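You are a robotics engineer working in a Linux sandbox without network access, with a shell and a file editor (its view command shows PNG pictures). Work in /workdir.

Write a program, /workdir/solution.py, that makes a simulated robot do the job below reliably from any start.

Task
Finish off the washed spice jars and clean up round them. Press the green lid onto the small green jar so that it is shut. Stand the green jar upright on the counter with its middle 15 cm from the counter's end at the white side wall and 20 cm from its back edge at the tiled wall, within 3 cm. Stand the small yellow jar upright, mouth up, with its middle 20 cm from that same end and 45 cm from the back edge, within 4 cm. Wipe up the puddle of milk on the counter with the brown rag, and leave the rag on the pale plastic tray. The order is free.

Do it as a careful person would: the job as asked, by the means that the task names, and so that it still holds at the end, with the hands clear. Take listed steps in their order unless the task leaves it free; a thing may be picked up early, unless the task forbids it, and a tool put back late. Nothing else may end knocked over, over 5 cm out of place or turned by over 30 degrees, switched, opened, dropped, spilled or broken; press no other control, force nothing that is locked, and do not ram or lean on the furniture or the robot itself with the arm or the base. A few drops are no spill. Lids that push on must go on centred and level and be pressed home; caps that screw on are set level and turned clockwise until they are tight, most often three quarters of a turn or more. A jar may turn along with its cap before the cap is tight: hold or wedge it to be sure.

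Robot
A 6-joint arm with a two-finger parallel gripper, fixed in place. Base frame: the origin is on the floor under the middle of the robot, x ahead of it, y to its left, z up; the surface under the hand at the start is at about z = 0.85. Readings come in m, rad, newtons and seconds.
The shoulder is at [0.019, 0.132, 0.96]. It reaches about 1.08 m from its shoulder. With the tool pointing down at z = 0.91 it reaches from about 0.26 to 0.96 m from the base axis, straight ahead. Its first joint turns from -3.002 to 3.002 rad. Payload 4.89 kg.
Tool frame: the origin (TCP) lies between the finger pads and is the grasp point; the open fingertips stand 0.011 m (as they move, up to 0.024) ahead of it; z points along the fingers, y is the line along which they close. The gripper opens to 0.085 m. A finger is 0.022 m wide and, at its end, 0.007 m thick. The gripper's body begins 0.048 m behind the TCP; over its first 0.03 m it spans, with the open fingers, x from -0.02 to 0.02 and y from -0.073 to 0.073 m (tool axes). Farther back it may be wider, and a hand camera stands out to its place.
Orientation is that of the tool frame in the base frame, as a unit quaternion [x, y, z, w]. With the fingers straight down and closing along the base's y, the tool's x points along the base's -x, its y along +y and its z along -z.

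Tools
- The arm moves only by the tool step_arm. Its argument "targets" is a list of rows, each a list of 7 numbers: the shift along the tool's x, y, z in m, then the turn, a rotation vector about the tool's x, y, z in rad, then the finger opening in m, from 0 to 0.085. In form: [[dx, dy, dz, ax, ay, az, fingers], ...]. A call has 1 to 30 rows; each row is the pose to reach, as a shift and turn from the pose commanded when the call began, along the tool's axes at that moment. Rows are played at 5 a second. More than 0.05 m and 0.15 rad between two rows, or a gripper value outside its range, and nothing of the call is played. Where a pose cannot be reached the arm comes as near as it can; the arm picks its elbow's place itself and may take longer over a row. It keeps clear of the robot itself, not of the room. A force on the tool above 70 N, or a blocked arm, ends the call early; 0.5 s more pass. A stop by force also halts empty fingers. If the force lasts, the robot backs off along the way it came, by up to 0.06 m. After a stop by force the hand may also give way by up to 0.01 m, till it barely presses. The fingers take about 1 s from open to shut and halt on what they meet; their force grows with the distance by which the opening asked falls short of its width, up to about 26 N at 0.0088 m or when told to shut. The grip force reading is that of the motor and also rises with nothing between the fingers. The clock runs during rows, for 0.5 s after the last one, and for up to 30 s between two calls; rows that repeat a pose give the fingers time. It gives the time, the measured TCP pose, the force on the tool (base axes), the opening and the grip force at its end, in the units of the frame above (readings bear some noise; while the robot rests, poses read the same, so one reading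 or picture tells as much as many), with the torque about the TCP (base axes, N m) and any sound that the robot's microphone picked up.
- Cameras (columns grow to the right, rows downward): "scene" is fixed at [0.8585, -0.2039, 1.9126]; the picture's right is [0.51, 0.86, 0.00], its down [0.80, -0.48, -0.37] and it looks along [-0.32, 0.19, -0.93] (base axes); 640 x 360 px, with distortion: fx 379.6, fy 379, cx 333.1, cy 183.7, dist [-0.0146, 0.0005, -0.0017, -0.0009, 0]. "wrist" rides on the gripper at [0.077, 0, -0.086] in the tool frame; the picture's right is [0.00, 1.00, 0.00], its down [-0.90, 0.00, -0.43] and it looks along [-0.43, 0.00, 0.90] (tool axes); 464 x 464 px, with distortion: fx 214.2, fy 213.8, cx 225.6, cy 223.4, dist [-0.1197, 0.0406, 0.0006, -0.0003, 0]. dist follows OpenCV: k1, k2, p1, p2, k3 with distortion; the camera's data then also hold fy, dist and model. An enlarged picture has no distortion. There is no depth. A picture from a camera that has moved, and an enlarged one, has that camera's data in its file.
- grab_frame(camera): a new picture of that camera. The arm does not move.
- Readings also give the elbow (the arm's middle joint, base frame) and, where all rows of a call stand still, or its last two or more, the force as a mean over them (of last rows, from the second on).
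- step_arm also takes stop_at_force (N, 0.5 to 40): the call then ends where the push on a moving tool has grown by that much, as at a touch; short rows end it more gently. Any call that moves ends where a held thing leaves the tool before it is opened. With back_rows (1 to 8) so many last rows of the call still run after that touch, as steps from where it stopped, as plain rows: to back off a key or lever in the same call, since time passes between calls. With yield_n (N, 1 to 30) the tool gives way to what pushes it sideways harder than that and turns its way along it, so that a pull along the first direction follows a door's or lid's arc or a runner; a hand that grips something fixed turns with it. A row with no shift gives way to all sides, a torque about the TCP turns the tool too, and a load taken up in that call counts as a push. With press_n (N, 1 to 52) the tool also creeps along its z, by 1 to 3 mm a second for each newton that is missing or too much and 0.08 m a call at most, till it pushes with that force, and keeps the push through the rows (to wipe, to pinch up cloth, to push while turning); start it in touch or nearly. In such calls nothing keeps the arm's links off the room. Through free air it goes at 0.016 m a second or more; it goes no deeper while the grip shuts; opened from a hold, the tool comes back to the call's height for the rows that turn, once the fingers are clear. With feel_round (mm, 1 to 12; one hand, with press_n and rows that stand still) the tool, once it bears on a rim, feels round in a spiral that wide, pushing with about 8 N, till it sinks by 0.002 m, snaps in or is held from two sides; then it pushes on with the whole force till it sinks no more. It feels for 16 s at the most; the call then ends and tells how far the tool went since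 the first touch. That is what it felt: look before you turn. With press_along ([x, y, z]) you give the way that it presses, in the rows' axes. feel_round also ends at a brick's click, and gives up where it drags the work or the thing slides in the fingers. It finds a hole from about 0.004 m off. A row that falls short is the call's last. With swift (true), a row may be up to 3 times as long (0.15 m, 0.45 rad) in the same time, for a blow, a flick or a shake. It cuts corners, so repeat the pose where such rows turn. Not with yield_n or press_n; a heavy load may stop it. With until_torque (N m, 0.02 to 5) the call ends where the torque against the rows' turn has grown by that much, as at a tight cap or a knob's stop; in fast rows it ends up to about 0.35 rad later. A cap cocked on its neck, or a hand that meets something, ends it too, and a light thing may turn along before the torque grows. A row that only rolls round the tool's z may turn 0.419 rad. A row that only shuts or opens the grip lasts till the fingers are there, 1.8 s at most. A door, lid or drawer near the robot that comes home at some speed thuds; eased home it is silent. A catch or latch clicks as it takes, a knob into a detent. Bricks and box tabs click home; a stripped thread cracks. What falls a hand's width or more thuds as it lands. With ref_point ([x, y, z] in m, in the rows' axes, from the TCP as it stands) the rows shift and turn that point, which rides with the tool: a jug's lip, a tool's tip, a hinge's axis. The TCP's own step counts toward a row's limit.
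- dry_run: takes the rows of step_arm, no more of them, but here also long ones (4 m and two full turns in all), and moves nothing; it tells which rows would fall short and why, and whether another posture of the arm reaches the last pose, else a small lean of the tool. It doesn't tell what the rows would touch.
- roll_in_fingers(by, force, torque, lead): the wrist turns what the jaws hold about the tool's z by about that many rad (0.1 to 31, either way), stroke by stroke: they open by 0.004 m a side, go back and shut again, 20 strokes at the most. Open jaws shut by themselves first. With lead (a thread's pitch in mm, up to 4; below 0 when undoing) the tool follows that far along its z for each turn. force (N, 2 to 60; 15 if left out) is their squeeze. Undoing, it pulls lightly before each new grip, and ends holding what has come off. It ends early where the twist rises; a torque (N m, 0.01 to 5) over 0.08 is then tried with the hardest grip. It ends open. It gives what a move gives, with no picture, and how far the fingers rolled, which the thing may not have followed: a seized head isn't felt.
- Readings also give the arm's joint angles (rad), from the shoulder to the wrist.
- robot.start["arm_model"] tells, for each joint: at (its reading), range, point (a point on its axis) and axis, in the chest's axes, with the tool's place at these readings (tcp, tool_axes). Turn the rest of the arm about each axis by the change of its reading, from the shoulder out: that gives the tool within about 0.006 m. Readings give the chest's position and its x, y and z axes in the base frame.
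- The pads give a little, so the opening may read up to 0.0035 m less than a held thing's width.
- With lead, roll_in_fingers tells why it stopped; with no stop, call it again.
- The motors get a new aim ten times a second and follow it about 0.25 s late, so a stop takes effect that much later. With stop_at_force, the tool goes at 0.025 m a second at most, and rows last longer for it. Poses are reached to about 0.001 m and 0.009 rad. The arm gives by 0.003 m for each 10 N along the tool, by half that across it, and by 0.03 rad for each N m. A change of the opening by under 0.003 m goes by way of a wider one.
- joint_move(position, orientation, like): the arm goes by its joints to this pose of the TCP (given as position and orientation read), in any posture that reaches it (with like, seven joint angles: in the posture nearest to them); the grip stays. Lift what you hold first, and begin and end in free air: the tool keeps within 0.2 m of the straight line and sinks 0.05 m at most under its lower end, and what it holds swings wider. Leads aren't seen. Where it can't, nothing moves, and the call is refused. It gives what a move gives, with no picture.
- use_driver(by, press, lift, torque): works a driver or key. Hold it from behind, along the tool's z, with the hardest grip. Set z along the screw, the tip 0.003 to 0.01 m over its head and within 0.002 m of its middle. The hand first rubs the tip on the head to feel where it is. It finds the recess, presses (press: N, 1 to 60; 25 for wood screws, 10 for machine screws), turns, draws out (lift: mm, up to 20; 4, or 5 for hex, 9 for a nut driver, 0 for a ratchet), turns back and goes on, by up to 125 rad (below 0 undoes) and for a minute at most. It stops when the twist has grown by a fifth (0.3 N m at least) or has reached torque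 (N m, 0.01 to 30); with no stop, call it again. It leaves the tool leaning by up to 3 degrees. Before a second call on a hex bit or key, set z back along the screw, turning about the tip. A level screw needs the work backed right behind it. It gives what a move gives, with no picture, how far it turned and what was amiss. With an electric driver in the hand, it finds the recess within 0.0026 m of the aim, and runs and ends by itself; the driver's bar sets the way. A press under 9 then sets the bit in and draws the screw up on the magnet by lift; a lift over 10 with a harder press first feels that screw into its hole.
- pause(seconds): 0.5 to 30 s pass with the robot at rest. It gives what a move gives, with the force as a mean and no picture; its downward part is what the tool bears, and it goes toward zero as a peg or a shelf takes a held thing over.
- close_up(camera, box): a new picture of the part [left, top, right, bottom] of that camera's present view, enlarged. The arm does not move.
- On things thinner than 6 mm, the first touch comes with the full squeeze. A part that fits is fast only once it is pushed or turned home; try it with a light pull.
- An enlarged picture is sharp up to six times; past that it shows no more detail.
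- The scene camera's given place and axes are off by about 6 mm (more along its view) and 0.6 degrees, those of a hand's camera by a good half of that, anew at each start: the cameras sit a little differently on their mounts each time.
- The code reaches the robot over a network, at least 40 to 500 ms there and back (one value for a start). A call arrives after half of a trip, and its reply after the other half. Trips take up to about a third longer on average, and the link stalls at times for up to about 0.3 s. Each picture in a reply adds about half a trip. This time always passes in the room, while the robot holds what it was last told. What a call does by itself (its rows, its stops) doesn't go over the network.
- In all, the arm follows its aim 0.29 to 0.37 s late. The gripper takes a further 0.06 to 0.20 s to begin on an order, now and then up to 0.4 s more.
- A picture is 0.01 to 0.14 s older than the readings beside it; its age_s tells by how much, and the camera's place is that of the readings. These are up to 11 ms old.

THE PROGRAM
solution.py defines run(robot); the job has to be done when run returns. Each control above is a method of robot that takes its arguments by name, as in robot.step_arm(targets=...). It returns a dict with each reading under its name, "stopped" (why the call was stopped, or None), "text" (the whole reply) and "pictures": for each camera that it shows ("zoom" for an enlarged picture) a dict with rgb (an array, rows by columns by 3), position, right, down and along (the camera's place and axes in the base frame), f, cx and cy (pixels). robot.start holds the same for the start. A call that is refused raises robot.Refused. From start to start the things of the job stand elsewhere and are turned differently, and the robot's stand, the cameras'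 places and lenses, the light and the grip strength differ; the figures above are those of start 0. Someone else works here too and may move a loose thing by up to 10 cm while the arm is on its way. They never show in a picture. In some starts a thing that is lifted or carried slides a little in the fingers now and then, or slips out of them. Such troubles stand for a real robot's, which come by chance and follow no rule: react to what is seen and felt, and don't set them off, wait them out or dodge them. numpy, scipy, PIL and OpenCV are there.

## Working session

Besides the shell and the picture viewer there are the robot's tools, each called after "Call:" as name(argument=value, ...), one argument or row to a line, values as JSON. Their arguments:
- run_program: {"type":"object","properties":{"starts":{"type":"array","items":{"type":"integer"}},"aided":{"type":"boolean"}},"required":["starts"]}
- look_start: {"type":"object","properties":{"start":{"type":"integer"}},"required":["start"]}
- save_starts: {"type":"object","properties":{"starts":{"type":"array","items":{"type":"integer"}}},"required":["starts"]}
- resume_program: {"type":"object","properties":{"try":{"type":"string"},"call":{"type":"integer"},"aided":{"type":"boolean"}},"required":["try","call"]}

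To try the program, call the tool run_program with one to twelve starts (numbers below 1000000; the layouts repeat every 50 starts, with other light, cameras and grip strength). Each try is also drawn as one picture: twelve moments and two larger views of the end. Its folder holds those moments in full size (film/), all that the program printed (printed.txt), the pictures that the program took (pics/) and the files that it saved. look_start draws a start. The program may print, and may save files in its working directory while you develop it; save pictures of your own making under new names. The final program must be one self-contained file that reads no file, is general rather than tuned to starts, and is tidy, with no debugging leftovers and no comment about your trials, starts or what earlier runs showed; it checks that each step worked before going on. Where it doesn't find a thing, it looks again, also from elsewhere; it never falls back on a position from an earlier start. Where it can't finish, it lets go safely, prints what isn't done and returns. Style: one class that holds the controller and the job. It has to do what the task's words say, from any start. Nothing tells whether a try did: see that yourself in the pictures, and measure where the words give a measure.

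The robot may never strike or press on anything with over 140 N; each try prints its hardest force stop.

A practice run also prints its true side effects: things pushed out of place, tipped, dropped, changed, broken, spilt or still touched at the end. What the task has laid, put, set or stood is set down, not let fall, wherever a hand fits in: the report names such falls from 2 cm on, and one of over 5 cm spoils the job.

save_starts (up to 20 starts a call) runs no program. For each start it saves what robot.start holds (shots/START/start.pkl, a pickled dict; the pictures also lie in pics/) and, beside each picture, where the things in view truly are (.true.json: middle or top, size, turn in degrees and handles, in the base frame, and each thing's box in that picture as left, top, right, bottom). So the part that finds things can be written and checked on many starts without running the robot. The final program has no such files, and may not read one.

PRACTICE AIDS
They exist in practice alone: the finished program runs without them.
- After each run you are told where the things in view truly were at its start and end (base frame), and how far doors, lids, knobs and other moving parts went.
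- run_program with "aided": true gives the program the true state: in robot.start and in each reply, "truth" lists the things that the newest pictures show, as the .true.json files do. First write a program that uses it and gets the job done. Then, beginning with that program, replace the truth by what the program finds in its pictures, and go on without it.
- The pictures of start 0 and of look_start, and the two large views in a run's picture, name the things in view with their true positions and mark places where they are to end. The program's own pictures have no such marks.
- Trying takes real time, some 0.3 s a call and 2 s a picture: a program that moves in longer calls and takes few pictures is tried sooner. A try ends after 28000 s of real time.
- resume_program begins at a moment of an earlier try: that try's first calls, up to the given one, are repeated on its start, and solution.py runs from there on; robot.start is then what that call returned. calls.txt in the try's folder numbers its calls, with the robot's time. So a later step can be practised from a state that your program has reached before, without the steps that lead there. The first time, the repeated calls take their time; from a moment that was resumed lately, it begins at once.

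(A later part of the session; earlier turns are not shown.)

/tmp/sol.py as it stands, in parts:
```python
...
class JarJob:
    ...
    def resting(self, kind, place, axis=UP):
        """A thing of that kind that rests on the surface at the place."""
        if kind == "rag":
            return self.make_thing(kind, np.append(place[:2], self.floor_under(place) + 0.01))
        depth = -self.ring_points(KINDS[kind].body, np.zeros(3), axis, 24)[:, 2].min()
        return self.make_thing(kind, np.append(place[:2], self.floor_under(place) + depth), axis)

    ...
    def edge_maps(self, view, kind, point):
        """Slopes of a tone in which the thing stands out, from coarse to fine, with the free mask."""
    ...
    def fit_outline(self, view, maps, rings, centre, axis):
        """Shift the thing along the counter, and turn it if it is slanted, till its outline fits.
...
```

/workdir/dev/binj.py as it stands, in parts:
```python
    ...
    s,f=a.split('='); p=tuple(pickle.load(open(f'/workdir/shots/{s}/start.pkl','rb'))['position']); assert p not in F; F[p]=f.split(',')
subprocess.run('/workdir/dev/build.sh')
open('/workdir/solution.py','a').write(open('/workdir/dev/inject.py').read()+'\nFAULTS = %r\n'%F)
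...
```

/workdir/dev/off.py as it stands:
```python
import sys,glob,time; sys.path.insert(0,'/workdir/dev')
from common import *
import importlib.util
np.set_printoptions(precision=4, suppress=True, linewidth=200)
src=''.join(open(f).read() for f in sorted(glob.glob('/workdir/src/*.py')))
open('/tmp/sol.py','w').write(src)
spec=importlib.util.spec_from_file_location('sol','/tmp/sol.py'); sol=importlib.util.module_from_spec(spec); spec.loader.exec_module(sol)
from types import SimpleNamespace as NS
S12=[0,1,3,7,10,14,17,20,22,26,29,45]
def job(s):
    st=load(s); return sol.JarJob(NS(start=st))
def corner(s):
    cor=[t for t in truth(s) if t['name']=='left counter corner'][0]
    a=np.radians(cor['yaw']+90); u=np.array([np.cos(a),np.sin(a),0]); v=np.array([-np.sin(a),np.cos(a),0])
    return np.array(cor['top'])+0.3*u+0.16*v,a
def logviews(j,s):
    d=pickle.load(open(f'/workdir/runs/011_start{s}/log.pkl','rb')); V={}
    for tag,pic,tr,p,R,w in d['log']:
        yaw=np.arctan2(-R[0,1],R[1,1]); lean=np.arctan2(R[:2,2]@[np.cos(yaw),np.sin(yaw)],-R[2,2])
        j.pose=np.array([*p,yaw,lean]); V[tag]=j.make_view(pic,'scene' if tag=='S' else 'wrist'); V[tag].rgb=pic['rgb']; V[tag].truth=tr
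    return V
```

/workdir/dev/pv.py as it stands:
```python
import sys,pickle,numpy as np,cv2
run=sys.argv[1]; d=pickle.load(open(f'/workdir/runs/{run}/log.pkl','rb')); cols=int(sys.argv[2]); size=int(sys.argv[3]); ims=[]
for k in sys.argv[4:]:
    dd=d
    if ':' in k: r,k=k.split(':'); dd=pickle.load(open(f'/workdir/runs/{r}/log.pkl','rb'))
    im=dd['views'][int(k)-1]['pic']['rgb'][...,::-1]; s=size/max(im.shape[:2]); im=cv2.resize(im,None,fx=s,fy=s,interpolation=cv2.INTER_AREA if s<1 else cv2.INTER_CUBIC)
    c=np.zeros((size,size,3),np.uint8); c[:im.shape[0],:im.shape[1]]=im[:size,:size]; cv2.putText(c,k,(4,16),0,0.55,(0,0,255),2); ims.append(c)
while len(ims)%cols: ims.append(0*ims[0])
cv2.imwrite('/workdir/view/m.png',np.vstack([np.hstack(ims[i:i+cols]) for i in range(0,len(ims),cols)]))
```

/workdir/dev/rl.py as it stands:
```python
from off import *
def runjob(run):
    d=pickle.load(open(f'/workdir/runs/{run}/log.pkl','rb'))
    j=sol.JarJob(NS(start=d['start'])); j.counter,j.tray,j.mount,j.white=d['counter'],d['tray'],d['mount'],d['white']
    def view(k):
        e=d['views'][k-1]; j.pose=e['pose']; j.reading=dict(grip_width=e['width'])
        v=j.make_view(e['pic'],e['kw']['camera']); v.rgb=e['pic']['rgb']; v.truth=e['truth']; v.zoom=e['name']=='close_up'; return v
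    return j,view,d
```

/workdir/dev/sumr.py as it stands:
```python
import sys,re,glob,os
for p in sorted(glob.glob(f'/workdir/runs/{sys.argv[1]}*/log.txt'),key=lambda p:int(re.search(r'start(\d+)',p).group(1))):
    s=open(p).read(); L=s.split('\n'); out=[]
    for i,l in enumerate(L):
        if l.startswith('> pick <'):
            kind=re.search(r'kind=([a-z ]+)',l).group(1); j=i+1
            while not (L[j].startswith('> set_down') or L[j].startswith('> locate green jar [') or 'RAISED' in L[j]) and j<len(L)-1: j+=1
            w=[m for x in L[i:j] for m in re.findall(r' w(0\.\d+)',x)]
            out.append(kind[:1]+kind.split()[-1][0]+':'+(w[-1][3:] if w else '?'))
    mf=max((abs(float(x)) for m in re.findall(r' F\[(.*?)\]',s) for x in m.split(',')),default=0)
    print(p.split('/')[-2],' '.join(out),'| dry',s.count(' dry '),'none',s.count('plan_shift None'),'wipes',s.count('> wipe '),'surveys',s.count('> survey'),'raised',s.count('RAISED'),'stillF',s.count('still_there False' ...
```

Call:
run_program(
  starts=[0,3,8,12,18,40],
  aided=true,
)

```text
start 0: the program ran to its end; ended at 926 s after 549 calls; force stops 0; side effects: green jar tipped; picture: runs/016_start0/film.png
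truly, at the start (base frame, m): spice jar middle [0.442, -0.113, 0.882], turned -43.0 degrees; left counter corner top [0.8, 0.24, 0.85], turned -90.0 degrees; spice jar middle [0.705, -0.183, 0.879], turned -106.0 degrees; rag middle [0.679, -0.423, 0.856]; plastic tray top [0.649, -0.102, 0.853], turned -93.0 degrees; socket switch middle [0.52, 0.421, 1.166], turned to 8.0 degrees (shut -8.0, open 8.0); counter lamp switch middle [0.47, 0.421, 1.166], turned to 8.0 degrees (shut -8.0, open 8.0); phone charger middle [0.613, 0.386, 1.152], turned 89.0 degrees; mains plug middle [0.598, 0.4, 1.103], turned 78.0 degrees; charging cable middle [0.597, 0.356, 1.017]; spare cord middle [0.586, 0.375, 1.009]; duster middle [0.592, 0.416, 0.965]; jar lid middle [0.764, 0.111, 0.924], turned -90.0 degrees; spice jar middle [0.764, 0.111, 0.882], turned -90.0 degrees; jar lid middle [0.392, -0.02, 0.865], turned -90.0 degrees
truly, at the end (base frame, m): spice jar middle [0.547, 0.012, 0.888], turned -133.0 degrees; left counter corner top [0.8, 0.24, 0.85], turned -90.0 degrees; spice jar middle [0.652, 0.194, 0.882], turned -100.0 degrees; rag middle [0.648, -0.107, 0.866]; plastic tray top [0.649, -0.102, 0.853], turned -93.0 degrees; jar lid middle [0.515, 0.032, 0.905], turned -174.0 degrees; plastic tray middle [0.649, -0.102, 0.86], turned -93.0 degrees; jar lid middle [0.688, 0.005, 0.867], turned -90.0 degrees
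truly, parts that move: socket switch turns from -8 (shut) to 8 (open) degrees: 8 at the start, 8 to 8 on the way, 8 at the end; counter lamp switch turns from -8 (shut) to 8 (open) degrees: 8 at the start, 8 to 8 on the way, 8 at the end; room light switch turns from -8 (shut) to 8 (open) degrees: 8 at the start, 8 to 8 on the way, 8 at the end
inject flip lid
Trouble: there is no way to bring the green lid to its place.
inject drop shut jar
Trouble: the shut jar slipped out of the fingers.
Trouble: the shut jar was not found.
Trouble: there is no way to bring the shut jar to its place.
Trouble: the shut jar was not found.
Trouble: there is no way to bring the shut jar to its place.
Trouble: the shut jar was not found.
Trouble: the shut jar was not found.
Trouble: the shut jar was not found.
Trouble: there is no way to bring the shut jar to its place.
Trouble: the shut jar was not found.
Trouble: the shut jar was not found.
Trouble: the shut jar was not found.
Trouble: there is no way to bring the shut jar to its place.
Trouble: the shut jar was not found.
Not done: placing the green jar.

start 3: the program ran to its end; ended at 360 s after 184 calls; force stops 0; side effects: none; picture: runs/016_start3/film.png
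truly, at the start (base frame, m): spice jar middle [0.339, 0.243, 0.882], turned -65.0 degrees; left counter corner top [0.75, 0.24, 0.85], turned -90.0 degrees; spice jar middle [0.594, -0.184, 0.879], turned -106.0 degrees; rag middle [0.629, -0.423, 0.856]; plastic tray top [0.538, -0.102, 0.853], turned -93.0 degrees; plastic tray middle [0.538, -0.102, 0.86], turned -93.0 degrees; jar lid middle [0.577, 0.005, 0.867], turned -90.0 degrees; jar lid middle [0.653, 0.111, 0.924], turned -90.0 degrees; spice jar middle [0.653, 0.111, 0.882], turned -90.0 degrees; jar lid middle [0.281, -0.02, 0.865], turned -90.0 degrees
truly, at the end (base frame, m): spice jar middle [0.85, 0.247, 0.882], turned -141.0 degrees; left counter corner top [0.75, 0.24, 0.85], turned -90.0 degrees; spice jar middle [0.601, 0.195, 0.882], turned -95.0 degrees; rag middle [0.533, -0.109, 0.867]; plastic tray top [0.538, -0.102, 0.853], turned -93.0 degrees; plastic tray middle [0.538, -0.102, 0.86], turned -93.0 degrees; jar lid middle [0.577, 0.005, 0.867], turned -90.0 degrees; jar lid middle [0.653, 0.111, 0.924], turned -90.0 degrees
truly, parts that move: socket switch turns from -8 (shut) to 8 (open) degrees: 8 at the start, 8 to 8 on the way, 8 at the end; counter lamp switch turns from -8 (shut) to 8 (open) degrees: 8 at the start, 8 to 8 on the way, 8 at the end; room light switch turns from -8 (shut) to 8 (open) degrees: 8 at the start, 8 to 8 on the way, 8 at the end; left guard wing turns from 0 (shut) to 60 (open) degrees: 0 at the start, 0 to 0 on the way, 0 at the end
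inject loose lid
inject drop yellow jar
Trouble: the yellow jar slipped out of the fingers.
The job is done.

start 8: the program ran to its end; ended at 449 s after 214 calls; force stops 0; side effects: none; picture: runs/016_start8/film.png
truly, at the start (base frame, m): spice jar middle [0.591, 0.224, 0.882], turned 14.0 degrees; left counter corner top [0.8, 0.24, 0.85], turned -90.0 degrees; spice jar middle [0.717, -0.183, 0.879], turned -106.0 degrees; rag middle [0.679, -0.423, 0.856]; plastic tray top [0.661, -0.102, 0.853], turned -93.0 degrees; plastic tray middle [0.661, -0.102, 0.86], turned -93.0 degrees; jar lid middle [0.7, 0.006, 0.867], turned -90.0 degrees; jar lid middle [0.404, -0.02, 0.865], turned -90.0 degrees; jar lid middle [0.776, 0.111, 0.924], turned -90.0 degrees; spice jar middle [0.776, 0.111, 0.882], turned -90.0 degrees; charging cable middle [0.597, 0.356, 1.017]; phone charger middle [0.613, 0.386, 1.152], turned 89.0 degrees; spare cord middle [0.586, 0.375, 1.009]
truly, at the end (base frame, m): spice jar middle [0.902, 0.246, 0.882], turned 38.0 degrees; left counter corner top [0.8, 0.24, 0.85], turned -90.0 degrees; spice jar middle [0.653, 0.196, 0.882], turned -70.0 degrees; rag middle [0.661, -0.104, 0.866]; plastic tray top [0.661, -0.102, 0.853], turned -93.0 degrees; plastic tray middle [0.661, -0.102, 0.86], turned -93.0 degrees
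truly, parts that move: socket switch turns from -8 (shut) to 8 (open) degrees: 8 at the start, 8 to 8 on the way, 8 at the end; counter lamp switch turns from -8 (shut) to 8 (open) degrees: 8 at the start, 8 to 8 on the way, 8 at the end
inject tip shut
inject drop rag
Trouble: the rag slipped out of the fingers.
The job is done.

start 12: the program ran to its end; ended at 534 s after 257 calls; force stops 0; side effects: none; picture: runs/016_start12/film.png
truly, at the start (base frame, m): spice jar middle [0.532, 0.1, 0.882], turned -166.0 degrees; left counter corner top [0.8, 0.19, 0.85], turned -90.0 degrees; spice jar middle [0.827, -0.234, 0.879], turned -106.0 degrees; rag middle [0.679, -0.473, 0.856]; plastic tray top [0.771, -0.152, 0.853], turned -93.0 degrees; room light switch middle [0.42, 0.37, 1.166], turned to 8.0 degrees (shut -8.0, open 8.0); counter lamp switch middle [0.47, 0.37, 1.166], turned to 8.0 degrees (shut -8.0, open 8.0); socket switch middle [0.52, 0.37, 1.166], turned to 8.0 degrees (shut -8.0, open 8.0); spare cord middle [0.586, 0.325, 1.009]; charging cable middle [0.597, 0.306, 1.017]; phone charger middle [0.613, 0.336, 1.152], turned 89.0 degrees; duster middle [0.592, 0.365, 0.965]; cable connector middle [0.597, 0.314, 0.911], turned -78.0 degrees; jar lid middle [0.514, -0.07, 0.865], turned -90.0 degrees
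truly, at the end (base frame, m): left counter corner top [0.8, 0.19, 0.85], turned -90.0 degrees; spice jar middle [0.654, 0.149, 0.882], turned -39.0 degrees; rag middle [0.768, -0.155, 0.868]; plastic tray top [0.771, -0.152, 0.853], turned -93.0 degrees
truly, parts that move: room light switch turns from -8 (shut) to 8 (open) degrees: 8 at the start, 8 to 8 on the way, 8 at the end; counter lamp switch turns from -8 (shut) to 8 (open) degrees: 8 at the start, 8 to 8 on the way, 8 at the end; socket switch turns from -8 (shut) to 8 (open) degrees: 8 at the start, 8 to 8 on the way, 8 at the end
inject move green lid
Trouble: the green lid has been moved.
inject move shut jar
Trouble: the shut jar has been moved.
inject move yellow jar
Trouble: the yellow jar has been moved.
inject move rag
Trouble: the rag has been moved.
The job is done.

start 18: the program ran to its end; ended at 446 s after 221 calls; force stops 0; side effects: none; picture: runs/016_start18/film.png
truly, at the start (base frame, m): spice jar middle [0.643, 0.179, 0.882], turned 65.0 degrees; left counter corner top [0.8, 0.19, 0.85], turned -90.0 degrees; spice jar middle [0.691, -0.234, 0.879], turned -106.0 degrees; rag middle [0.679, -0.473, 0.856]; plastic tray top [0.635, -0.152, 0.853], turned -93.0 degrees; phone charger middle [0.613, 0.336, 1.152], turned 89.0 degrees; socket switch middle [0.52, 0.37, 1.166], turned to 8.0 degrees (shut -8.0, open 8.0); mains plug middle [0.598, 0.349, 1.103], turned 78.0 degrees; charging cable middle [0.597, 0.306, 1.017]; counter lamp switch middle [0.47, 0.37, 1.166], turned to 8.0 degrees (shut -8.0, open 8.0); spare cord middle [0.586, 0.325, 1.009]; room light switch middle [0.42, 0.37, 1.166], turned to 8.0 degrees (shut -8.0, open 8.0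); duster middle [0.592, 0.365, 0.965]; cable connector middle [0.597, 0.314, 0.911], turned -78.0 degrees; jar lid middle [0.75, 0.061, 0.924], turned -90.0 degrees; spice jar middle [0.75, 0.061, 0.882], turned -90.0 degrees
truly, at the end (base frame, m): spice jar middle [0.903, 0.194, 0.882], turned 47.0 degrees; left counter corner top [0.8, 0.19, 0.85], turned -90.0 degrees; spice jar middle [0.654, 0.144, 0.882], turned -122.0 degrees; rag middle [0.632, -0.153, 0.864]; plastic tray top [0.635, -0.152, 0.853], turned -93.0 degrees; plastic tray middle [0.635, -0.152, 0.86], turned -93.0 degrees; jar lid middle [0.674, -0.045, 0.867], turned -90.0 degrees
truly, parts that move: socket switch turns from -8 (shut) to 8 (open) degrees: 8 at the start, 8 to 8 on the way, 8 at the end; counter lamp switch turns from -8 (shut) to 8 (open) degrees: 8 at the start, 8 to 8 on the way, 8 at the end; room light switch turns from -8 (shut) to 8 (open) degrees: 8 at the start, 8 to 8 on the way, 8 at the end
inject tip green
Trouble: the green jar has been moved.
inject invert yellow
The job is done.

start 40: the program ran to its end; ended at 766 s after 503 calls; force stops 0; side effects: none; picture: runs/016_start40/film.png
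truly, at the start (base frame, m): spice jar middle [0.664, 0.16, 0.882], turned -94.0 degrees; left counter corner top [0.85, 0.29, 0.85], turned -90.0 degrees; spice jar middle [0.813, -0.18, 0.879], turned -106.0 degrees; rag middle [0.729, -0.373, 0.856]; plastic tray top [0.757, -0.098, 0.853], turned -93.0 degrees; jar lid middle [0.5, -0.016, 0.865], turned -90.0 degrees; plastic tray middle [0.757, -0.098, 0.86], turned -93.0 degrees; jar lid middle [0.796, 0.009, 0.867], turned -90.0 degrees
truly, at the end (base frame, m): spice jar middle [0.664, 0.16, 0.882], turned -94.0 degrees; left counter corner top [0.85, 0.29, 0.85], turned -90.0 degrees; spice jar middle [0.714, 0.244, 0.882], turned -68.0 degrees; rag middle [0.759, -0.102, 0.866]; plastic tray top [0.757, -0.098, 0.853], turned -93.0 degrees; jar lid middle [0.647, 0.091, 0.879], turned -88.0 degrees
truly, parts that move: socket switch turns from -8 (shut) to 8 (open) degrees: 8 at the start, 8 to 8 on the way, 8 at the end; counter lamp switch turns from -8 (shut) to 8 (open) degrees: 8 at the start, 8 to 8 on the way, 8 at the end; room light switch turns from -8 (shut) to 8 (open) degrees: 8 at the start, 8 to 8 on the way, 8 at the end
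inject move green jar
inject drop green lid
Trouble: the green lid slipped out of the fingers.
Trouble: there is no way to bring the green lid to its place.
Trouble: there is no way to bring the green lid to its place.
Trouble: there is no way to bring the green lid to its place.
Trouble: there is no way to bring the green lid to its place.
Trouble: there is no way to bring the green lid to its place.
Trouble: there is no way to bring the green lid to its place.
Trouble: there is no way to bring the green lid to its place.
Trouble: there is no way to bring the green lid to its place.
Trouble: there is no way to bring the green lid to its place.
Trouble: there is no way to bring the green lid to its place.
Trouble: there is no way to bring the green lid to its place.
Trouble: there is no way to bring the green lid to its place.
Trouble: there is no way to bring the green lid to its place.
Trouble: there is no way to bring the green lid to its place.
Trouble: there is no way to bring the green lid to its place.
Trouble: there is no way to bring the green lid to its place.
Trouble: there is no way to bring the green lid to its place.
Trouble: there is no way to bring the green lid to its place.
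Trouble: there is no way to bring the green lid to its place.
Trouble: there is no way to bring the green lid to its place.
Trouble: there is no way to bring the green lid to its place.
Trouble: there is no way to bring the green lid to its place.
Trouble: there is no way to bring the green lid to its place.
Trouble: there is no way to bring the green lid to its place.
Trouble: there is no way to bring the green lid to its place.
Trouble: there is no way to bring the green lid to its place.
Trouble: there is no way to bring the green lid to its place.
Not done: shutting the green jar; placing the green jar.
```

```bash
cd /workdir && python3 dev/sumr.py 016; echo; awk '/INJECT drop shut/{f=1} f' runs/016_start0/log.txt | grep -v "^  #.*step\|dry" | cut -c1-280 | grep -v "^  #[0-9]* t" | head -40; echo ======; awk '/INJECT drop green/{f=1} f' runs/016_start40/log.txt | cut -c1-260 | head -32
```

```text
016_start0 gl:149 sj:535 yj:545 yj:547 | dry 1 none 0 wipes 2 surveys 11 raised 16 stillF 0 maxF 7.2 heard ['snap']
016_start3 gl:538 gl:538 sj:538 yj:546 yj:558 | dry 1 none 0 wipes 2 surveys 1 raised 2 stillF 0 maxF 7.3 heard []
016_start8 gl:149 sj:541 sj:543 yj:545 yj:547 | dry 1 none 0 wipes 3 surveys 1 raised 1 stillF 0 maxF 8.4 heard ['snap']
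016_start12 gl:504 gl:147 sj:853 sj:542 yj:849 yj:540 yj:546 | dry 1 none 0 wipes 3 surveys 1 raised 6 stillF 4 maxF 6.9 heard ['snap']
016_start18 gj:855 yj:548 gl:153 sj:537 yj:553 yj:547 | dry 1 none 0 wipes 2 surveys 2 raised 2 stillF 1 maxF 8.5 heard ['snap']
016_start40 gl:149 yj:543 yj:557 | dry 1 none 0 wipes 2 surveys 1 raised 28 stillF 0 maxF 7.4 heard []

!! INJECT drop shut jar
< set_down RAISED RuntimeError('the shut jar slipped out of the fingers')
< shift RAISED RuntimeError('the shut jar slipped out of the fingers')
> put_away
> locate shut jar
  #83 grab_frame pic 23
  #86 grab_frame pic 24
  #87 close_up pic 25
< fits [<kind=shut jar centre=[0.5491 0.0126 0.882 ] axis=[-0.835   0.5403  0.1045] score=0.513>,<kind=shut jar centre=[0.5259 0.0314 0.882 ] axis=[0.6381 0.7629 0.1045] score=0.425>] | truth spice jar err [ 2.1  0.6 -6. ] tilt 65 cpu 1.2
< fits [<kind=green lid centre=[0.525  0.0289 0.8661] axis=[-0.5448  0.2867 -0.788 ] score=0.475>,<kind=green lid centre=[0.536  0.0221 0.8661] axis=[ 0.5111 -0.3433 -0.788 ] score=0.273>] | truth spice jar err [-22.   16.9 -21.9] tilt 65 cpu 1.2
  #90 grab_frame pic 26
  #91 close_up pic 27
< fits [<kind=shut jar centre=[0.5478 0.0131 0.882 ] axis=[-0.8504  0.5157  0.1045] score=0.330>,<kind=shut jar centre=[0.4846 0.0386 0.882 ] axis=[ 0.6853 -0.7207  0.1045] score=0.306>] | truth spice jar err [ 0.8  1.1 -6. ] tilt 65 cpu 1.2
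< fits [<kind=green lid centre=[0.5127 0.029  0.8661] axis=[ 0.538  -0.2993 -0.788 ] score=0.297>,<kind=green lid centre=[0.5251 0.0353 0.8661] axis=[-0.0913 -0.6089 -0.788 ] score=0.176>] | truth jar lid err [ -2.3  -3.  -38.9] tilt 65 cpu 1.1
  #94 grab_frame pic 28
  #95 close_up pic 29
< fits [<kind=shut jar centre=[0.5439 0.0118 0.882 ] axis=[-0.9085  0.4046  0.1045] score=0.439>,<kind=shut jar centre=[0.516  0.0676 0.882 ] axis=[-0.3274 -0.9391  0.1045] score=0.333>] | truth spice jar err [-3.1 -0.2 -6. ] tilt 65 cpu 1.5
< fits [<kind=green lid centre=[0.5184 0.0281 0.8661] axis=[ 0.5108 -0.3436 -0.788 ] score=0.313>,<kind=green lid centre=[0.4888 0.0162 0.8661] axis=[-0.4301  0.4405 -0.788 ] score=0.268>] | truth jar lid err [  3.4  -3.9 -38.9] tilt 65 cpu 1.3
  #98 grab_frame pic 30
  #101 grab_frame pic 31
  #105 grab_frame pic 32
  #108 grab_frame pic 33
> survey
   things ['<kind=yellow jar centre=[ 0.702 -0.18   0.885] axis=[0. 0. 1.] top=0.918>', '<kind=rag centre=[ 0.682 -0.42   0.86 ] axis=[0. 0. 1.] top=0.872>', '<kind=shut jar centre=[0.526 0.024 0.885] axis=[0. 0. 1.] top=0.942>'] others ['<centre=[ 0.59  -0.796  0.862] top=0.890>
  #111 grab_frame pic 34
  #112 close_up pic 35
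< fits [<kind=shut jar centre=[0.5494 0.0129 0.882 ] axis=[-0.8298  0.5483  0.1045] score=0.521>,<kind=shut jar centre=[0.5244 0.0311 0.882 ] axis=[0.6099 0.7856 0.1045] score=0.414>] | truth spice jar err [ 2.4  0.9 -6. ] tilt 65 cpu 1.1
< fits [<kind=green lid centre=[0.5255 0.029  0.8661] axis=[-0.5379  0.2996 -0.788 ] score=0.483>,<kind=green lid centre=[0.5364 0.0223 0.8661] axis=[ 0.5108 -0.3437 -0.788 ] score=0.274>] | truth spice jar err [-21.5  17.  -21.9] tilt 65 cpu 1.1
  #115 grab_frame pic 36
  #116 close_up pic 37
< fits [<kind=shut jar centre=[0.5173 0.0729 0.882 ] axis=[-0.4664 -0.8784  0.1045] score=0.307>,<kind=shut jar centre=[0.5477 0.014  0.882 ] axis=[-0.8295  0.5487  0.1045] score=0.289>] | truth jar lid err [  2.3  40.9 -23. ] tilt 65 cpu 2.0
< fits [<kind=green lid centre=[0.5124 0.0306 0.8661] axis=[ 0.5672 -0.2395 -0.788 ] score=0.279>,<kind=green lid centre=[0.5252 0.0368 0.8661] axis=[-0.083 -0.61  -0.788] score=0.182>] | truth jar lid err [ -2.6  -1.4 -38.9] tilt 65 cpu 1.9
  #119 grab_frame pic 38
  #120 close_up pic 39
< fits [<kind=shut jar centre=[0.5457 0.0141 0.882 ] axis=[-0.8751  0.4725  0.1045] score=0.452>,<kind=shut jar centre=[0.5424 0.0327 0.882 ] axis=[-0.788  -0.6068  0.1045] score=0.297>] | truth spice jar err [-1.3  2.1 -6. ] tilt 65 cpu 1.5
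< fits [<kind=green lid centre=[0.5183 0.0286 0.8661] axis=[ 0.5103 -0.3444 -0.788 ] score=0.314>,<kind=green lid centre=[0.4884 0.0174 0.8661] axis=[-0.4056  0.4632 -0.788 ] score=0.264>] | truth jar lid err [  3.3  -3.4 -38.9] tilt 65 cpu 1.2
< locate RAISED RuntimeError('the shut jar was not found')
> put_away
> locate shut jar
  #124 grab_frame pic 40
======
!! INJECT drop green lid
  #33 t55 n15  p[0.6533, 0.087, 0.9421] F[-0.2, -0.5, -0.9] w0.0852  ['mean force: [-0.18, 0.17, -0.38]']
  #34 t57 n4  p[0.6531, 0.0872, 0.992] F[-0.7, 0.0, -0.2] w0.0000  
  #35 t58 n2  p[0.6531, 0.0872, 0.9918] F[0.1, 0.7, -0.5] w0.0000  ['mean force: [0.02, 0.35, -0.09]']
< locate RAISED RuntimeError('the green lid slipped out of the fingers')
> put_away
  #36 t60 n2  p[0.6531, 0.0872, 0.9919] F[-0.2, -0.2, -0.5] w0.0846  ['mean force: [-0.02, -0.09, -0.07]']
  #37 t62 n2  p[0.6529, 0.087, 0.9993] F[0.1, 0.8, -1.0] w0.0846  
> locate green lid
  #39 t63 n3  p[0.6876, 0.0525, 0.9818] F[-0.8, -0.2, -0.5] w0.0846  
  #40 grab_frame pic 11
  #41 close_up pic 12
< fits [<kind=shut jar centre=[0.6519 0.095  0.882 ] axis=[-0.3447 -0.9329  0.1045] score=0.400>,<kind=shut jar centre=[0.6444 0.0961 0.882 ] axis=[-0.2685  0.9576  0.1045] score=0.385>] | truth jar lid err [4.9 4.  3. ] tilt 30 cpu 1.7
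< fits [<kind=green lid centre=[0.6516 0.0803 0.8661] axis=[ 0.248  -0.5635 -0.788 ] score=0.800>,<kind=green lid centre=[0.651  0.0828 0.868 ] axis=[0. 0. 1.] score=0.711>] | truth jar lid err [  4.6 -10.7 -12.9] tilt 30 cpu 2.0
  #43 t70 n7  p[0.7259, 0.0151, 0.9435] F[-0.6, 1.7, -0.7] w0.0846  
  #44 grab_frame pic 13
  #45 close_up pic 14
< fits [<kind=shut jar centre=[0.6472 0.1004 0.882 ] axis=[ 0.4491 -0.8874  0.1045] score=0.361>,<kind=shut jar centre=[0.6711 0.0622 0.882 ] axis=[-0.6087  0.7865  0.1045] score=0.329>] | truth jar lid err [0.2 9.4 3. ] tilt 30 cpu 1.7
< fits [<kind=green lid centre=[0.6543 0.0749 0.8661] axis=[ 0.1817 -0.5882 -0.788 ] score=0.493>,<kind=green lid centre=[0.641  0.0909 0.868 ] axis=[0. 0. 1.] score=0.317>] | truth jar lid err [  7.3 -16.1 -12.9] tilt 30 cpu 1.5
< locate <kind=green lid centre=[0.6516 0.0803 0.8661] axis=[ 0.248  -0.5635 -0.788 ] top=0.898> | truth jar lid err [  4.6 -10.7 -12.9] tilt 30 cpu 7.5
> locate green jar
  #47 t76 n7  p[0.7603, 0.1854, 1.0045] F[0.1, -0.3, 0.4] w0.0846  
  #48 grab_frame pic 15
  #50 t79 n5  p[0.6969, 0.1206, 1.0032] F[-1.2, -0.1, 0.0] w0.0846  
  #51 grab_frame pic 16
  #52 close_up pic 17
< fits [<kind=green jar centre=[0.6642 0.1607 0.882 ] axis=[0. 0. 1.] score=0.859>,<kind=green jar centre=[0.667  0.1646 0.883 ] axis=[ 0.  0. -1.] score=0.435>] | truth spice jar err [0.2 0.7 0. ] tilt 0 cpu 1.1
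< locate <kind=green jar centre=[0.6642 0.1607 0.882 ] axis=[0. 0. 1.] top=0.915> | truth spice jar err [0.2 0.7 0. ] tilt 0 cpu 1.5
> shift <kind=green lid centre=[0.6516 0.0803 0.8661] axis=[ 0.248  -0.5635 -0.788 ] top=0.898> [<kind=green lid centre=[0.5616 0.1403 0.879 ] axis=[0.5   0.    0.866] top=0.893>,<kind=green lid centre=[0.5616 0.1403 0.879 ] axis=[0.433 0.25  0.866] top=0.893>
< shift RAISED RuntimeError('there is no way to bring the green lid to its place')
> put_away
  #53 t83 n1  p[0.6969, 0.1206, 1.0024] F[0.2, 0.1, 0.4] w0.0846  
```

```bash
cd /workdir && python3 dev/pv.py 016_start0 4 320 24 25 27 29 016_start40:11 016_start40:12 016_start40:13 016_start40:14
```

```text
(no output)
```

View /workdir/view/m.png

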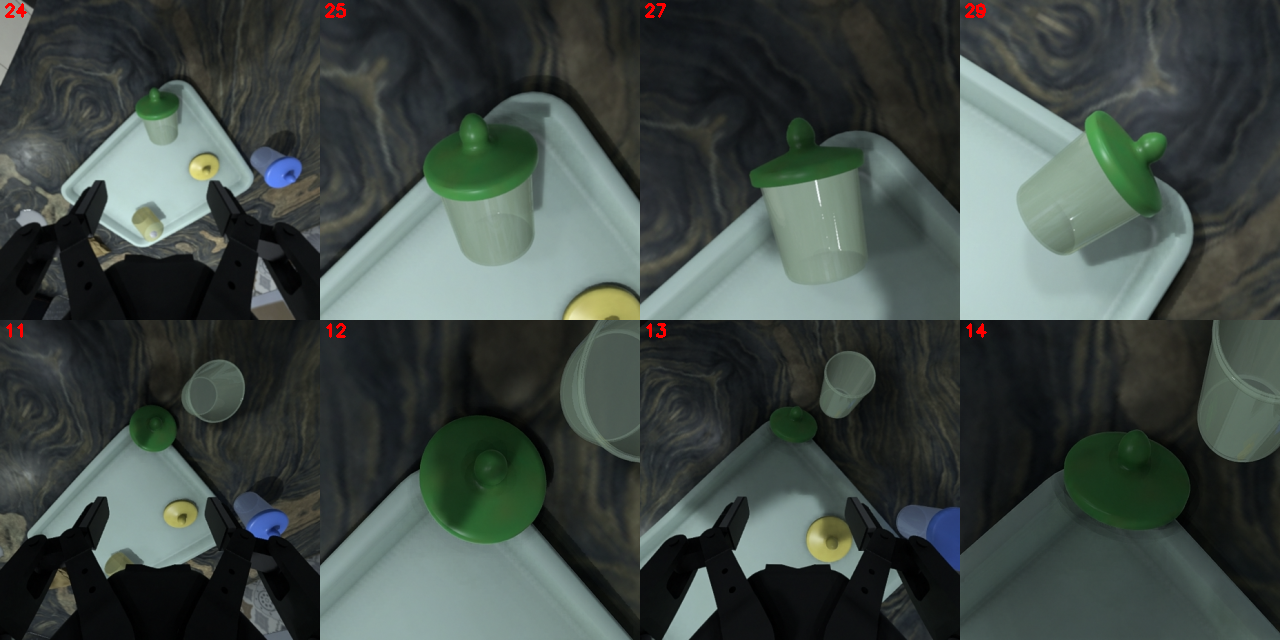

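```bash
cd /workdir && awk '/INJECT loose/{f=1} /locate yellow/{f=0} f' runs/016_start3/log.txt | cut -c1-230 | grep -v "plan_shift\|grab_frame\|close_up" | sed -n 10,60p; echo =====; grep -A9 "> lid_holds" runs/016_start8/log.txt | cut -c1-200;  awk '/INJECT tip green/{f=1} /locate yellow/{f=0} f' runs/016_start18/log.txt | cut -c1-250 | grep "^<" | grep -v plan_shift
```

```text
< locate <kind=green lid centre=[ 0.2812 -0.0196  0.865 ] axis=[0. 0. 1.] top=0.880> | truth jar lid err [0.2 0.4 0. ] tilt 0 cpu 2.5
> pick <kind=green lid>
  #25 t42 n2  p[0.3196, -0.0565, 0.9819] F[-0.5, -0.3, -0.1] w0.0504  ['mean force: [-0.07, -0.02, -0.02]']
  #27 t44 n5  p[0.2809, -0.0195, 0.9578] F[0.2, -1.0, 0.3] w0.0504  
> still_there <kind=green lid centre=[ 0.2812 -0.0196  0.865 ] axis=[0. 0. 1.] top=0.880>
< still_there True  cpu 0.1
  #29 t48 n16 {'stop_at_force': 3} p[0.2815, -0.0196, 0.8887] F[0.3, -0.3, -0.8] w0.0504  
  #30 t50 n2  p[0.2816, -0.0196, 0.8888] F[0.3, -0.4, 0.4] w0.0149  ['mean force: [0.22, 0.06, 0.21]']
  #31 t55 n24  p[0.3391, 0.2436, 0.9526] F[0.2, 0.6, 0.3] w0.0149  
  #32 t56 n2  p[0.339, 0.2436, 0.9545] F[-0.3, 0.6, -0.5] w0.0149  
  #33 t58 n2  p[0.339, 0.2435, 0.9545] F[0.4, 0.5, -0.2] w0.0499  ['mean force: [0.17, -0.1, -0.15]']
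  #34 t60 n6  p[0.3392, 0.2428, 1.0246] F[0.5, 0.2, 0.2] w0.0499  
  #35 t61 n2  p[0.3394, 0.2428, 1.0546] F[0.1, -0.1, 0.2] w0.0499  
> locate green lid
  #37 t63 n5  p[0.4126, 0.2186, 0.9817] F[1.0, -0.2, 0.8] w0.0499  
  #40 t64 n3  p[0.3777, 0.2152, 0.9821] F[-0.1, -0.5, -0.2] w0.0499  
< fits [<kind=shut jar centre=[0.3396 0.2436 0.882 ] axis=[0. 0. 1.] score=0.924>,<kind=shut jar centre=[0.3529 0.2409 0.879 ] axis=[-0.2428  0.9644  0.1045] score=0.341>] | truth spice jar err [0.6 0.6 0. ] tilt 0 cpu 1.1
< fits [<kind=green lid centre=[0.3608 0.2394 0.8631] axis=[-0.613  -0.0571 -0.788 ] score=0.428>,<kind=green lid centre=[0.3522 0.2479 0.8631] axis=[-0.1044 -0.6067 -0.788 ] score=0.393>] | truth spice jar err [ 21.8  -3.6 -18.9]
< locate <kind=shut jar centre=[0.3396 0.2436 0.882 ] axis=[0. 0. 1.] top=0.939> | truth spice jar err [0.6 0.6 0. ] tilt 0 cpu 2.8
> pick <kind=green lid>
  #45 t71 n15  p[0.3387, 0.2442, 1.0196] F[0.3, 0.2, -0.1] w0.0499  
> still_there <kind=green lid centre=[0.3396 0.2436 0.927 ] axis=[0. 0. 1.] top=0.942>
< still_there True  cpu 0.1
  #47 t76 n16 {'stop_at_force': 3} p[0.3396, 0.2438, 0.9496] F[0.8, 0.3, 0.8] w0.0499  
  #48 t77 n2  p[0.3396, 0.2438, 0.9496] F[-0.2, 0.3, 0.1] w0.0150  ['mean force: [0.04, 0.12, 0.05]']
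> lid_holds
  #49 t80 n12  p[0.3402, 0.2439, 0.9898] F[0.7, -0.3, 0.2] w0.0150  
  #51 t84 n5 {'stop_at_force': 6} p[0.3393, 0.2432, 0.974] F[0.2, 0.1, 0.0] w0.0150  
  #52 t88 n16 {'stop_at_force': 3} p[0.3397, 0.2441, 0.9533] F[-0.6, 0.3, 0.1] w0.0150 stopped in row 14: the force on the tool changed by as much as was asked; the commanded pose now lies on the row's line, as far along as the to
< lid_holds True  cpu 1.9
  #53 t89 n2  p[0.3397, 0.2441, 0.9533] F[-0.1, 0.0, 0.5] w0.0506  ['mean force: [-0.15, 0.01, 0.06]']
  #54 t91 n6  p[0.3401, 0.243, 1.0235] F[0.2, 0.2, 0.0] w0.0506  
> locate shut jar
  #56 t95 n13  p[0.3873, 0.2325, 1.0357] F[0.6, -0.3, -0.4] w0.0506  
< fits [<kind=shut jar centre=[0.3388 0.2439 0.882 ] axis=[0. 0. 1.] score=0.926>,<kind=shut jar centre=[0.3489 0.2461 0.879 ] axis=[ 0.4054 -0.9082  0.1045] score=0.524>] | truth spice jar err [-0.2  0.9  0. ] tilt 0 cpu 1.5
< fits [<kind=green lid centre=[0.3511 0.2465 0.8631] axis=[-0.372  -0.4905 -0.788 ] score=0.479>,<kind=green lid centre=[0.3428 0.2596 0.8631] axis=[-0.0003  0.6157 -0.788 ] score=0.419>] | truth spice jar err [ 12.1   3.5 -18.9]
< locate <kind=shut jar centre=[0.3388 0.2439 0.882 ] axis=[0. 0. 1.] top=0.939> | truth spice jar err [-0.2  0.9  0. ] tilt 0 cpu 3.2
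> shift <kind=shut jar centre=[0.3388 0.2439 0.882 ] axis=[0. 0. 1.] top=0.939> [<kind=shut jar centre=[0.85  0.246 0.882] axis=[0. 0. 1.] top=0.939>,<kind=shut jar centre=[0.86  0.246 0.882] axis=[0. 0. 1.] top=0.939>,<kind=shut 
> pick <kind=shut jar>
  #62 t108 n2  p[0.3872, 0.2325, 1.0357] F[0.2, -0.4, 0.7] w0.0851  ['mean force: [0.2, 0.21, 0.04]']
  #64 t112 n11  p[0.3805, 0.2435, 0.9386] F[-0.8, 1.1, 0.5] w0.0851  
> still_there <kind=shut jar centre=[0.3388 0.2439 0.882 ] axis=[0. 0. 1.] top=0.939>
< still_there True  cpu 0.1
  #66 t116 n16 {'stop_at_force': 3} p[0.3481, 0.2444, 0.8765] F[-0.6, -0.2, -0.4] w0.0851  
  #67 t118 n2  p[0.3482, 0.2445, 0.8768] F[0.4, 0.2, 1.2] w0.0538  ['mean force: [-0.06, -0.02, 0.27]']
> set_down [[ 0.3478  0.2439  0.8963 -0.     -0.9599],[ 0.7001  0.2406  0.8963 -0.6545 -0.9599],[ 0.7001  0.2406  0.8963 -0.6545 -0.9599],[ 0.8523  0.2373  0.8963 -1.309  -0.9599],[ 0.8523  0.2373  0.8763 -1.309  -0.9599]] <kind=s
  #68 t124 n26  p[0.8322, 0.2358, 0.8954] F[0.4, -0.2, -0.9] w0.0538  
  #69 t125 n2  p[0.8527, 0.2375, 0.897] F[0.8, 0.5, 0.8] w0.0538  
  #70 t128 n19 {'stop_at_force': 3} p[0.8523, 0.2381, 0.8766] F[-0.5, -0.6, -0.4] w0.0538 stopped in row 12: the force on the tool changed by as much as was asked; the commanded pose now lies on the row's line, as far along as the
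  #71 t130 n2  p[0.8523, 0.238, 0.8766] F[-0.5, -0.1, -0.5] w0.0849  ['mean force: [-0.07, 0.09, -0.18]']
  #72 t132 n6  p[0.8608, 0.2072, 0.9388] F[-0.5, -0.1, -0.9] w0.0849  
=====
> lid_holds
  #42 t89 n12  p[0.5917, 0.2228, 0.9825] F[0.7, -0.1, -0.1] w0.0143  
  #43 grab_frame pic 13
  #44 t92 n4 {'stop_at_force': 6} p[0.5928, 0.2243, 0.9693] F[0.2, -0.3, 0.1] w0.0143  
  #45 t96 n16 {'stop_at_force': 3} p[0.5919, 0.2239, 0.9455] F[0.0, -0.2, 1.0] w0.0143 stopped in row 16: the force on the tool changed by as much as was asked; the commanded pose now lies on the row'
< lid_holds True  cpu 1.1
  #46 t98 n2  p[0.5919, 0.2239, 0.9455] F[-0.2, -0.2, -0.7] w0.0502  ['mean force: [-0.03, -0.18, 0.03]']
  #47 t100 n6  p[0.5913, 0.2237, 1.0162] F[0.0, 0.1, 0.2] w0.0502  
!! INJECT tip shut
> locate shut jar
< fits [<kind=green jar centre=[0.6437 0.1799 0.882 ] axis=[0. 0. 1.] score=0.846>,<kind=green jar centre=[0.6478 0.1823 0.883 ] axis=[ 0.  0. -1.] score=0.443>] | truth spice jar err [0.7 0.9 0. ] tilt 0 cpu 1.1
< locate <kind=green jar centre=[0.6437 0.1799 0.882 ] axis=[0. 0. 1.] top=0.915> | truth spice jar err [0.7 0.9 0. ] tilt 0 cpu 1.3
< still_there False  cpu 0.1
< fits [<kind=green jar centre=[0.5711 0.1557 0.882 ] axis=[0. 0. 1.] score=0.842>,<kind=green jar centre=[0.5744 0.1593 0.883 ] axis=[ 0.  0. -1.] score=0.488>] | truth spice jar err [0.1 0.7 0. ] tilt 0 cpu 1.1
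< locate <kind=green jar centre=[0.5711 0.1557 0.882 ] axis=[0. 0. 1.] top=0.915> | truth spice jar err [0.1 0.7 0. ] tilt 0 cpu 1.6
< pick RAISED RuntimeError('the green jar has been moved')
< shift RAISED RuntimeError('the green jar has been moved')
```

```bash
cd /workdir && grep -A3 "> lid_holds" runs/016_start3/log.txt | grep pic; cat > /tmp/t.py <<'EOF'
import sys; sys.path.insert(0,'/workdir/dev')
from rl import *
for run,ks in (('016_start3',range(12,20)),('016_start8',[13])):
    j,view,d=runjob(run)
    for k in ks:
        e=d['views'][k-1]; print(run,k,e['name'],e['pose'][:3],[(t['name'],t['centre']) for t in e['truth'] or [] if t['name'] in('jar lid','spice jar') and np.linalg.norm(np.array(t['centre'][:2])-e['pose'][:2])<0.1])
        if e['load']:
            v=view(k); below=j.resting('green jar',e['pose'][:3]).centre; maps=j.edge_maps(v,'green jar',below)
            print([(round(f.score,2),f.centre-below) for f in (j.fit_outline(v,maps,sol.JAR,below+r*sol.UP,sol.UP) for r in (0,0.04))])
EOF
python3 /tmp/t.py; python3 dev/pv.py 016_start3 2 464 15 016_start8:13
```

```text
  #50 grab_frame pic 15
016_start3 12 grab_frame [0.3777 0.2152 0.9821] [('spice jar', [0.339, 0.243, 0.882]), ('jar lid', [0.339, 0.243, 0.925])]
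016_start3 13 close_up [0.3777 0.2152 0.9821] [('spice jar', [0.339, 0.243, 0.882]), ('jar lid', [0.339, 0.243, 0.925])]
016_start3 14 grab_frame [0.3387 0.2442 1.0196] [('spice jar', [0.339, 0.243, 0.882]), ('jar lid', [0.339, 0.243, 0.925])]
016_start3 15 grab_frame [0.3402 0.2439 0.9898] [('spice jar', [0.339, 0.243, 0.882]), ('jar lid', [0.339, 0.243, 0.965])]
[(np.float64(0.51), array([-0.002,  0.   ,  0.   ])), (np.float64(0.62), array([-0.0045, -0.0023,  0.04  ]))]
016_start3 16 grab_frame [0.3873 0.2325 1.0357] [('spice jar', [0.339, 0.243, 0.882]), ('jar lid', [0.339, 0.243, 0.925])]
016_start3 17 close_up [0.3873 0.2325 1.0357] [('spice jar', [0.339, 0.243, 0.882]), ('jar lid', [0.339, 0.243, 0.925])]
016_start3 18 grab_frame [0.3805 0.2435 0.9386] [('spice jar', [0.339, 0.243, 0.882]), ('jar lid', [0.339, 0.243, 0.925])]
016_start3 19 grab_frame [0.8495 0.196  1.0356] [('spice jar', [0.85, 0.247, 0.882]), ('jar lid', [0.85, 0.247, 0.925])]
016_start8 13 grab_frame [0.5917 0.2228 0.9825] [('spice jar', [0.591, 0.223, 0.919]), ('jar lid', [0.591, 0.223, 0.961])]
[(np.float64(0.54), array([ 0.0068, -0.0042,  0.    ])), (np.float64(0.74), array([-0.0005,  0.0015,  0.04  ]))]
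```

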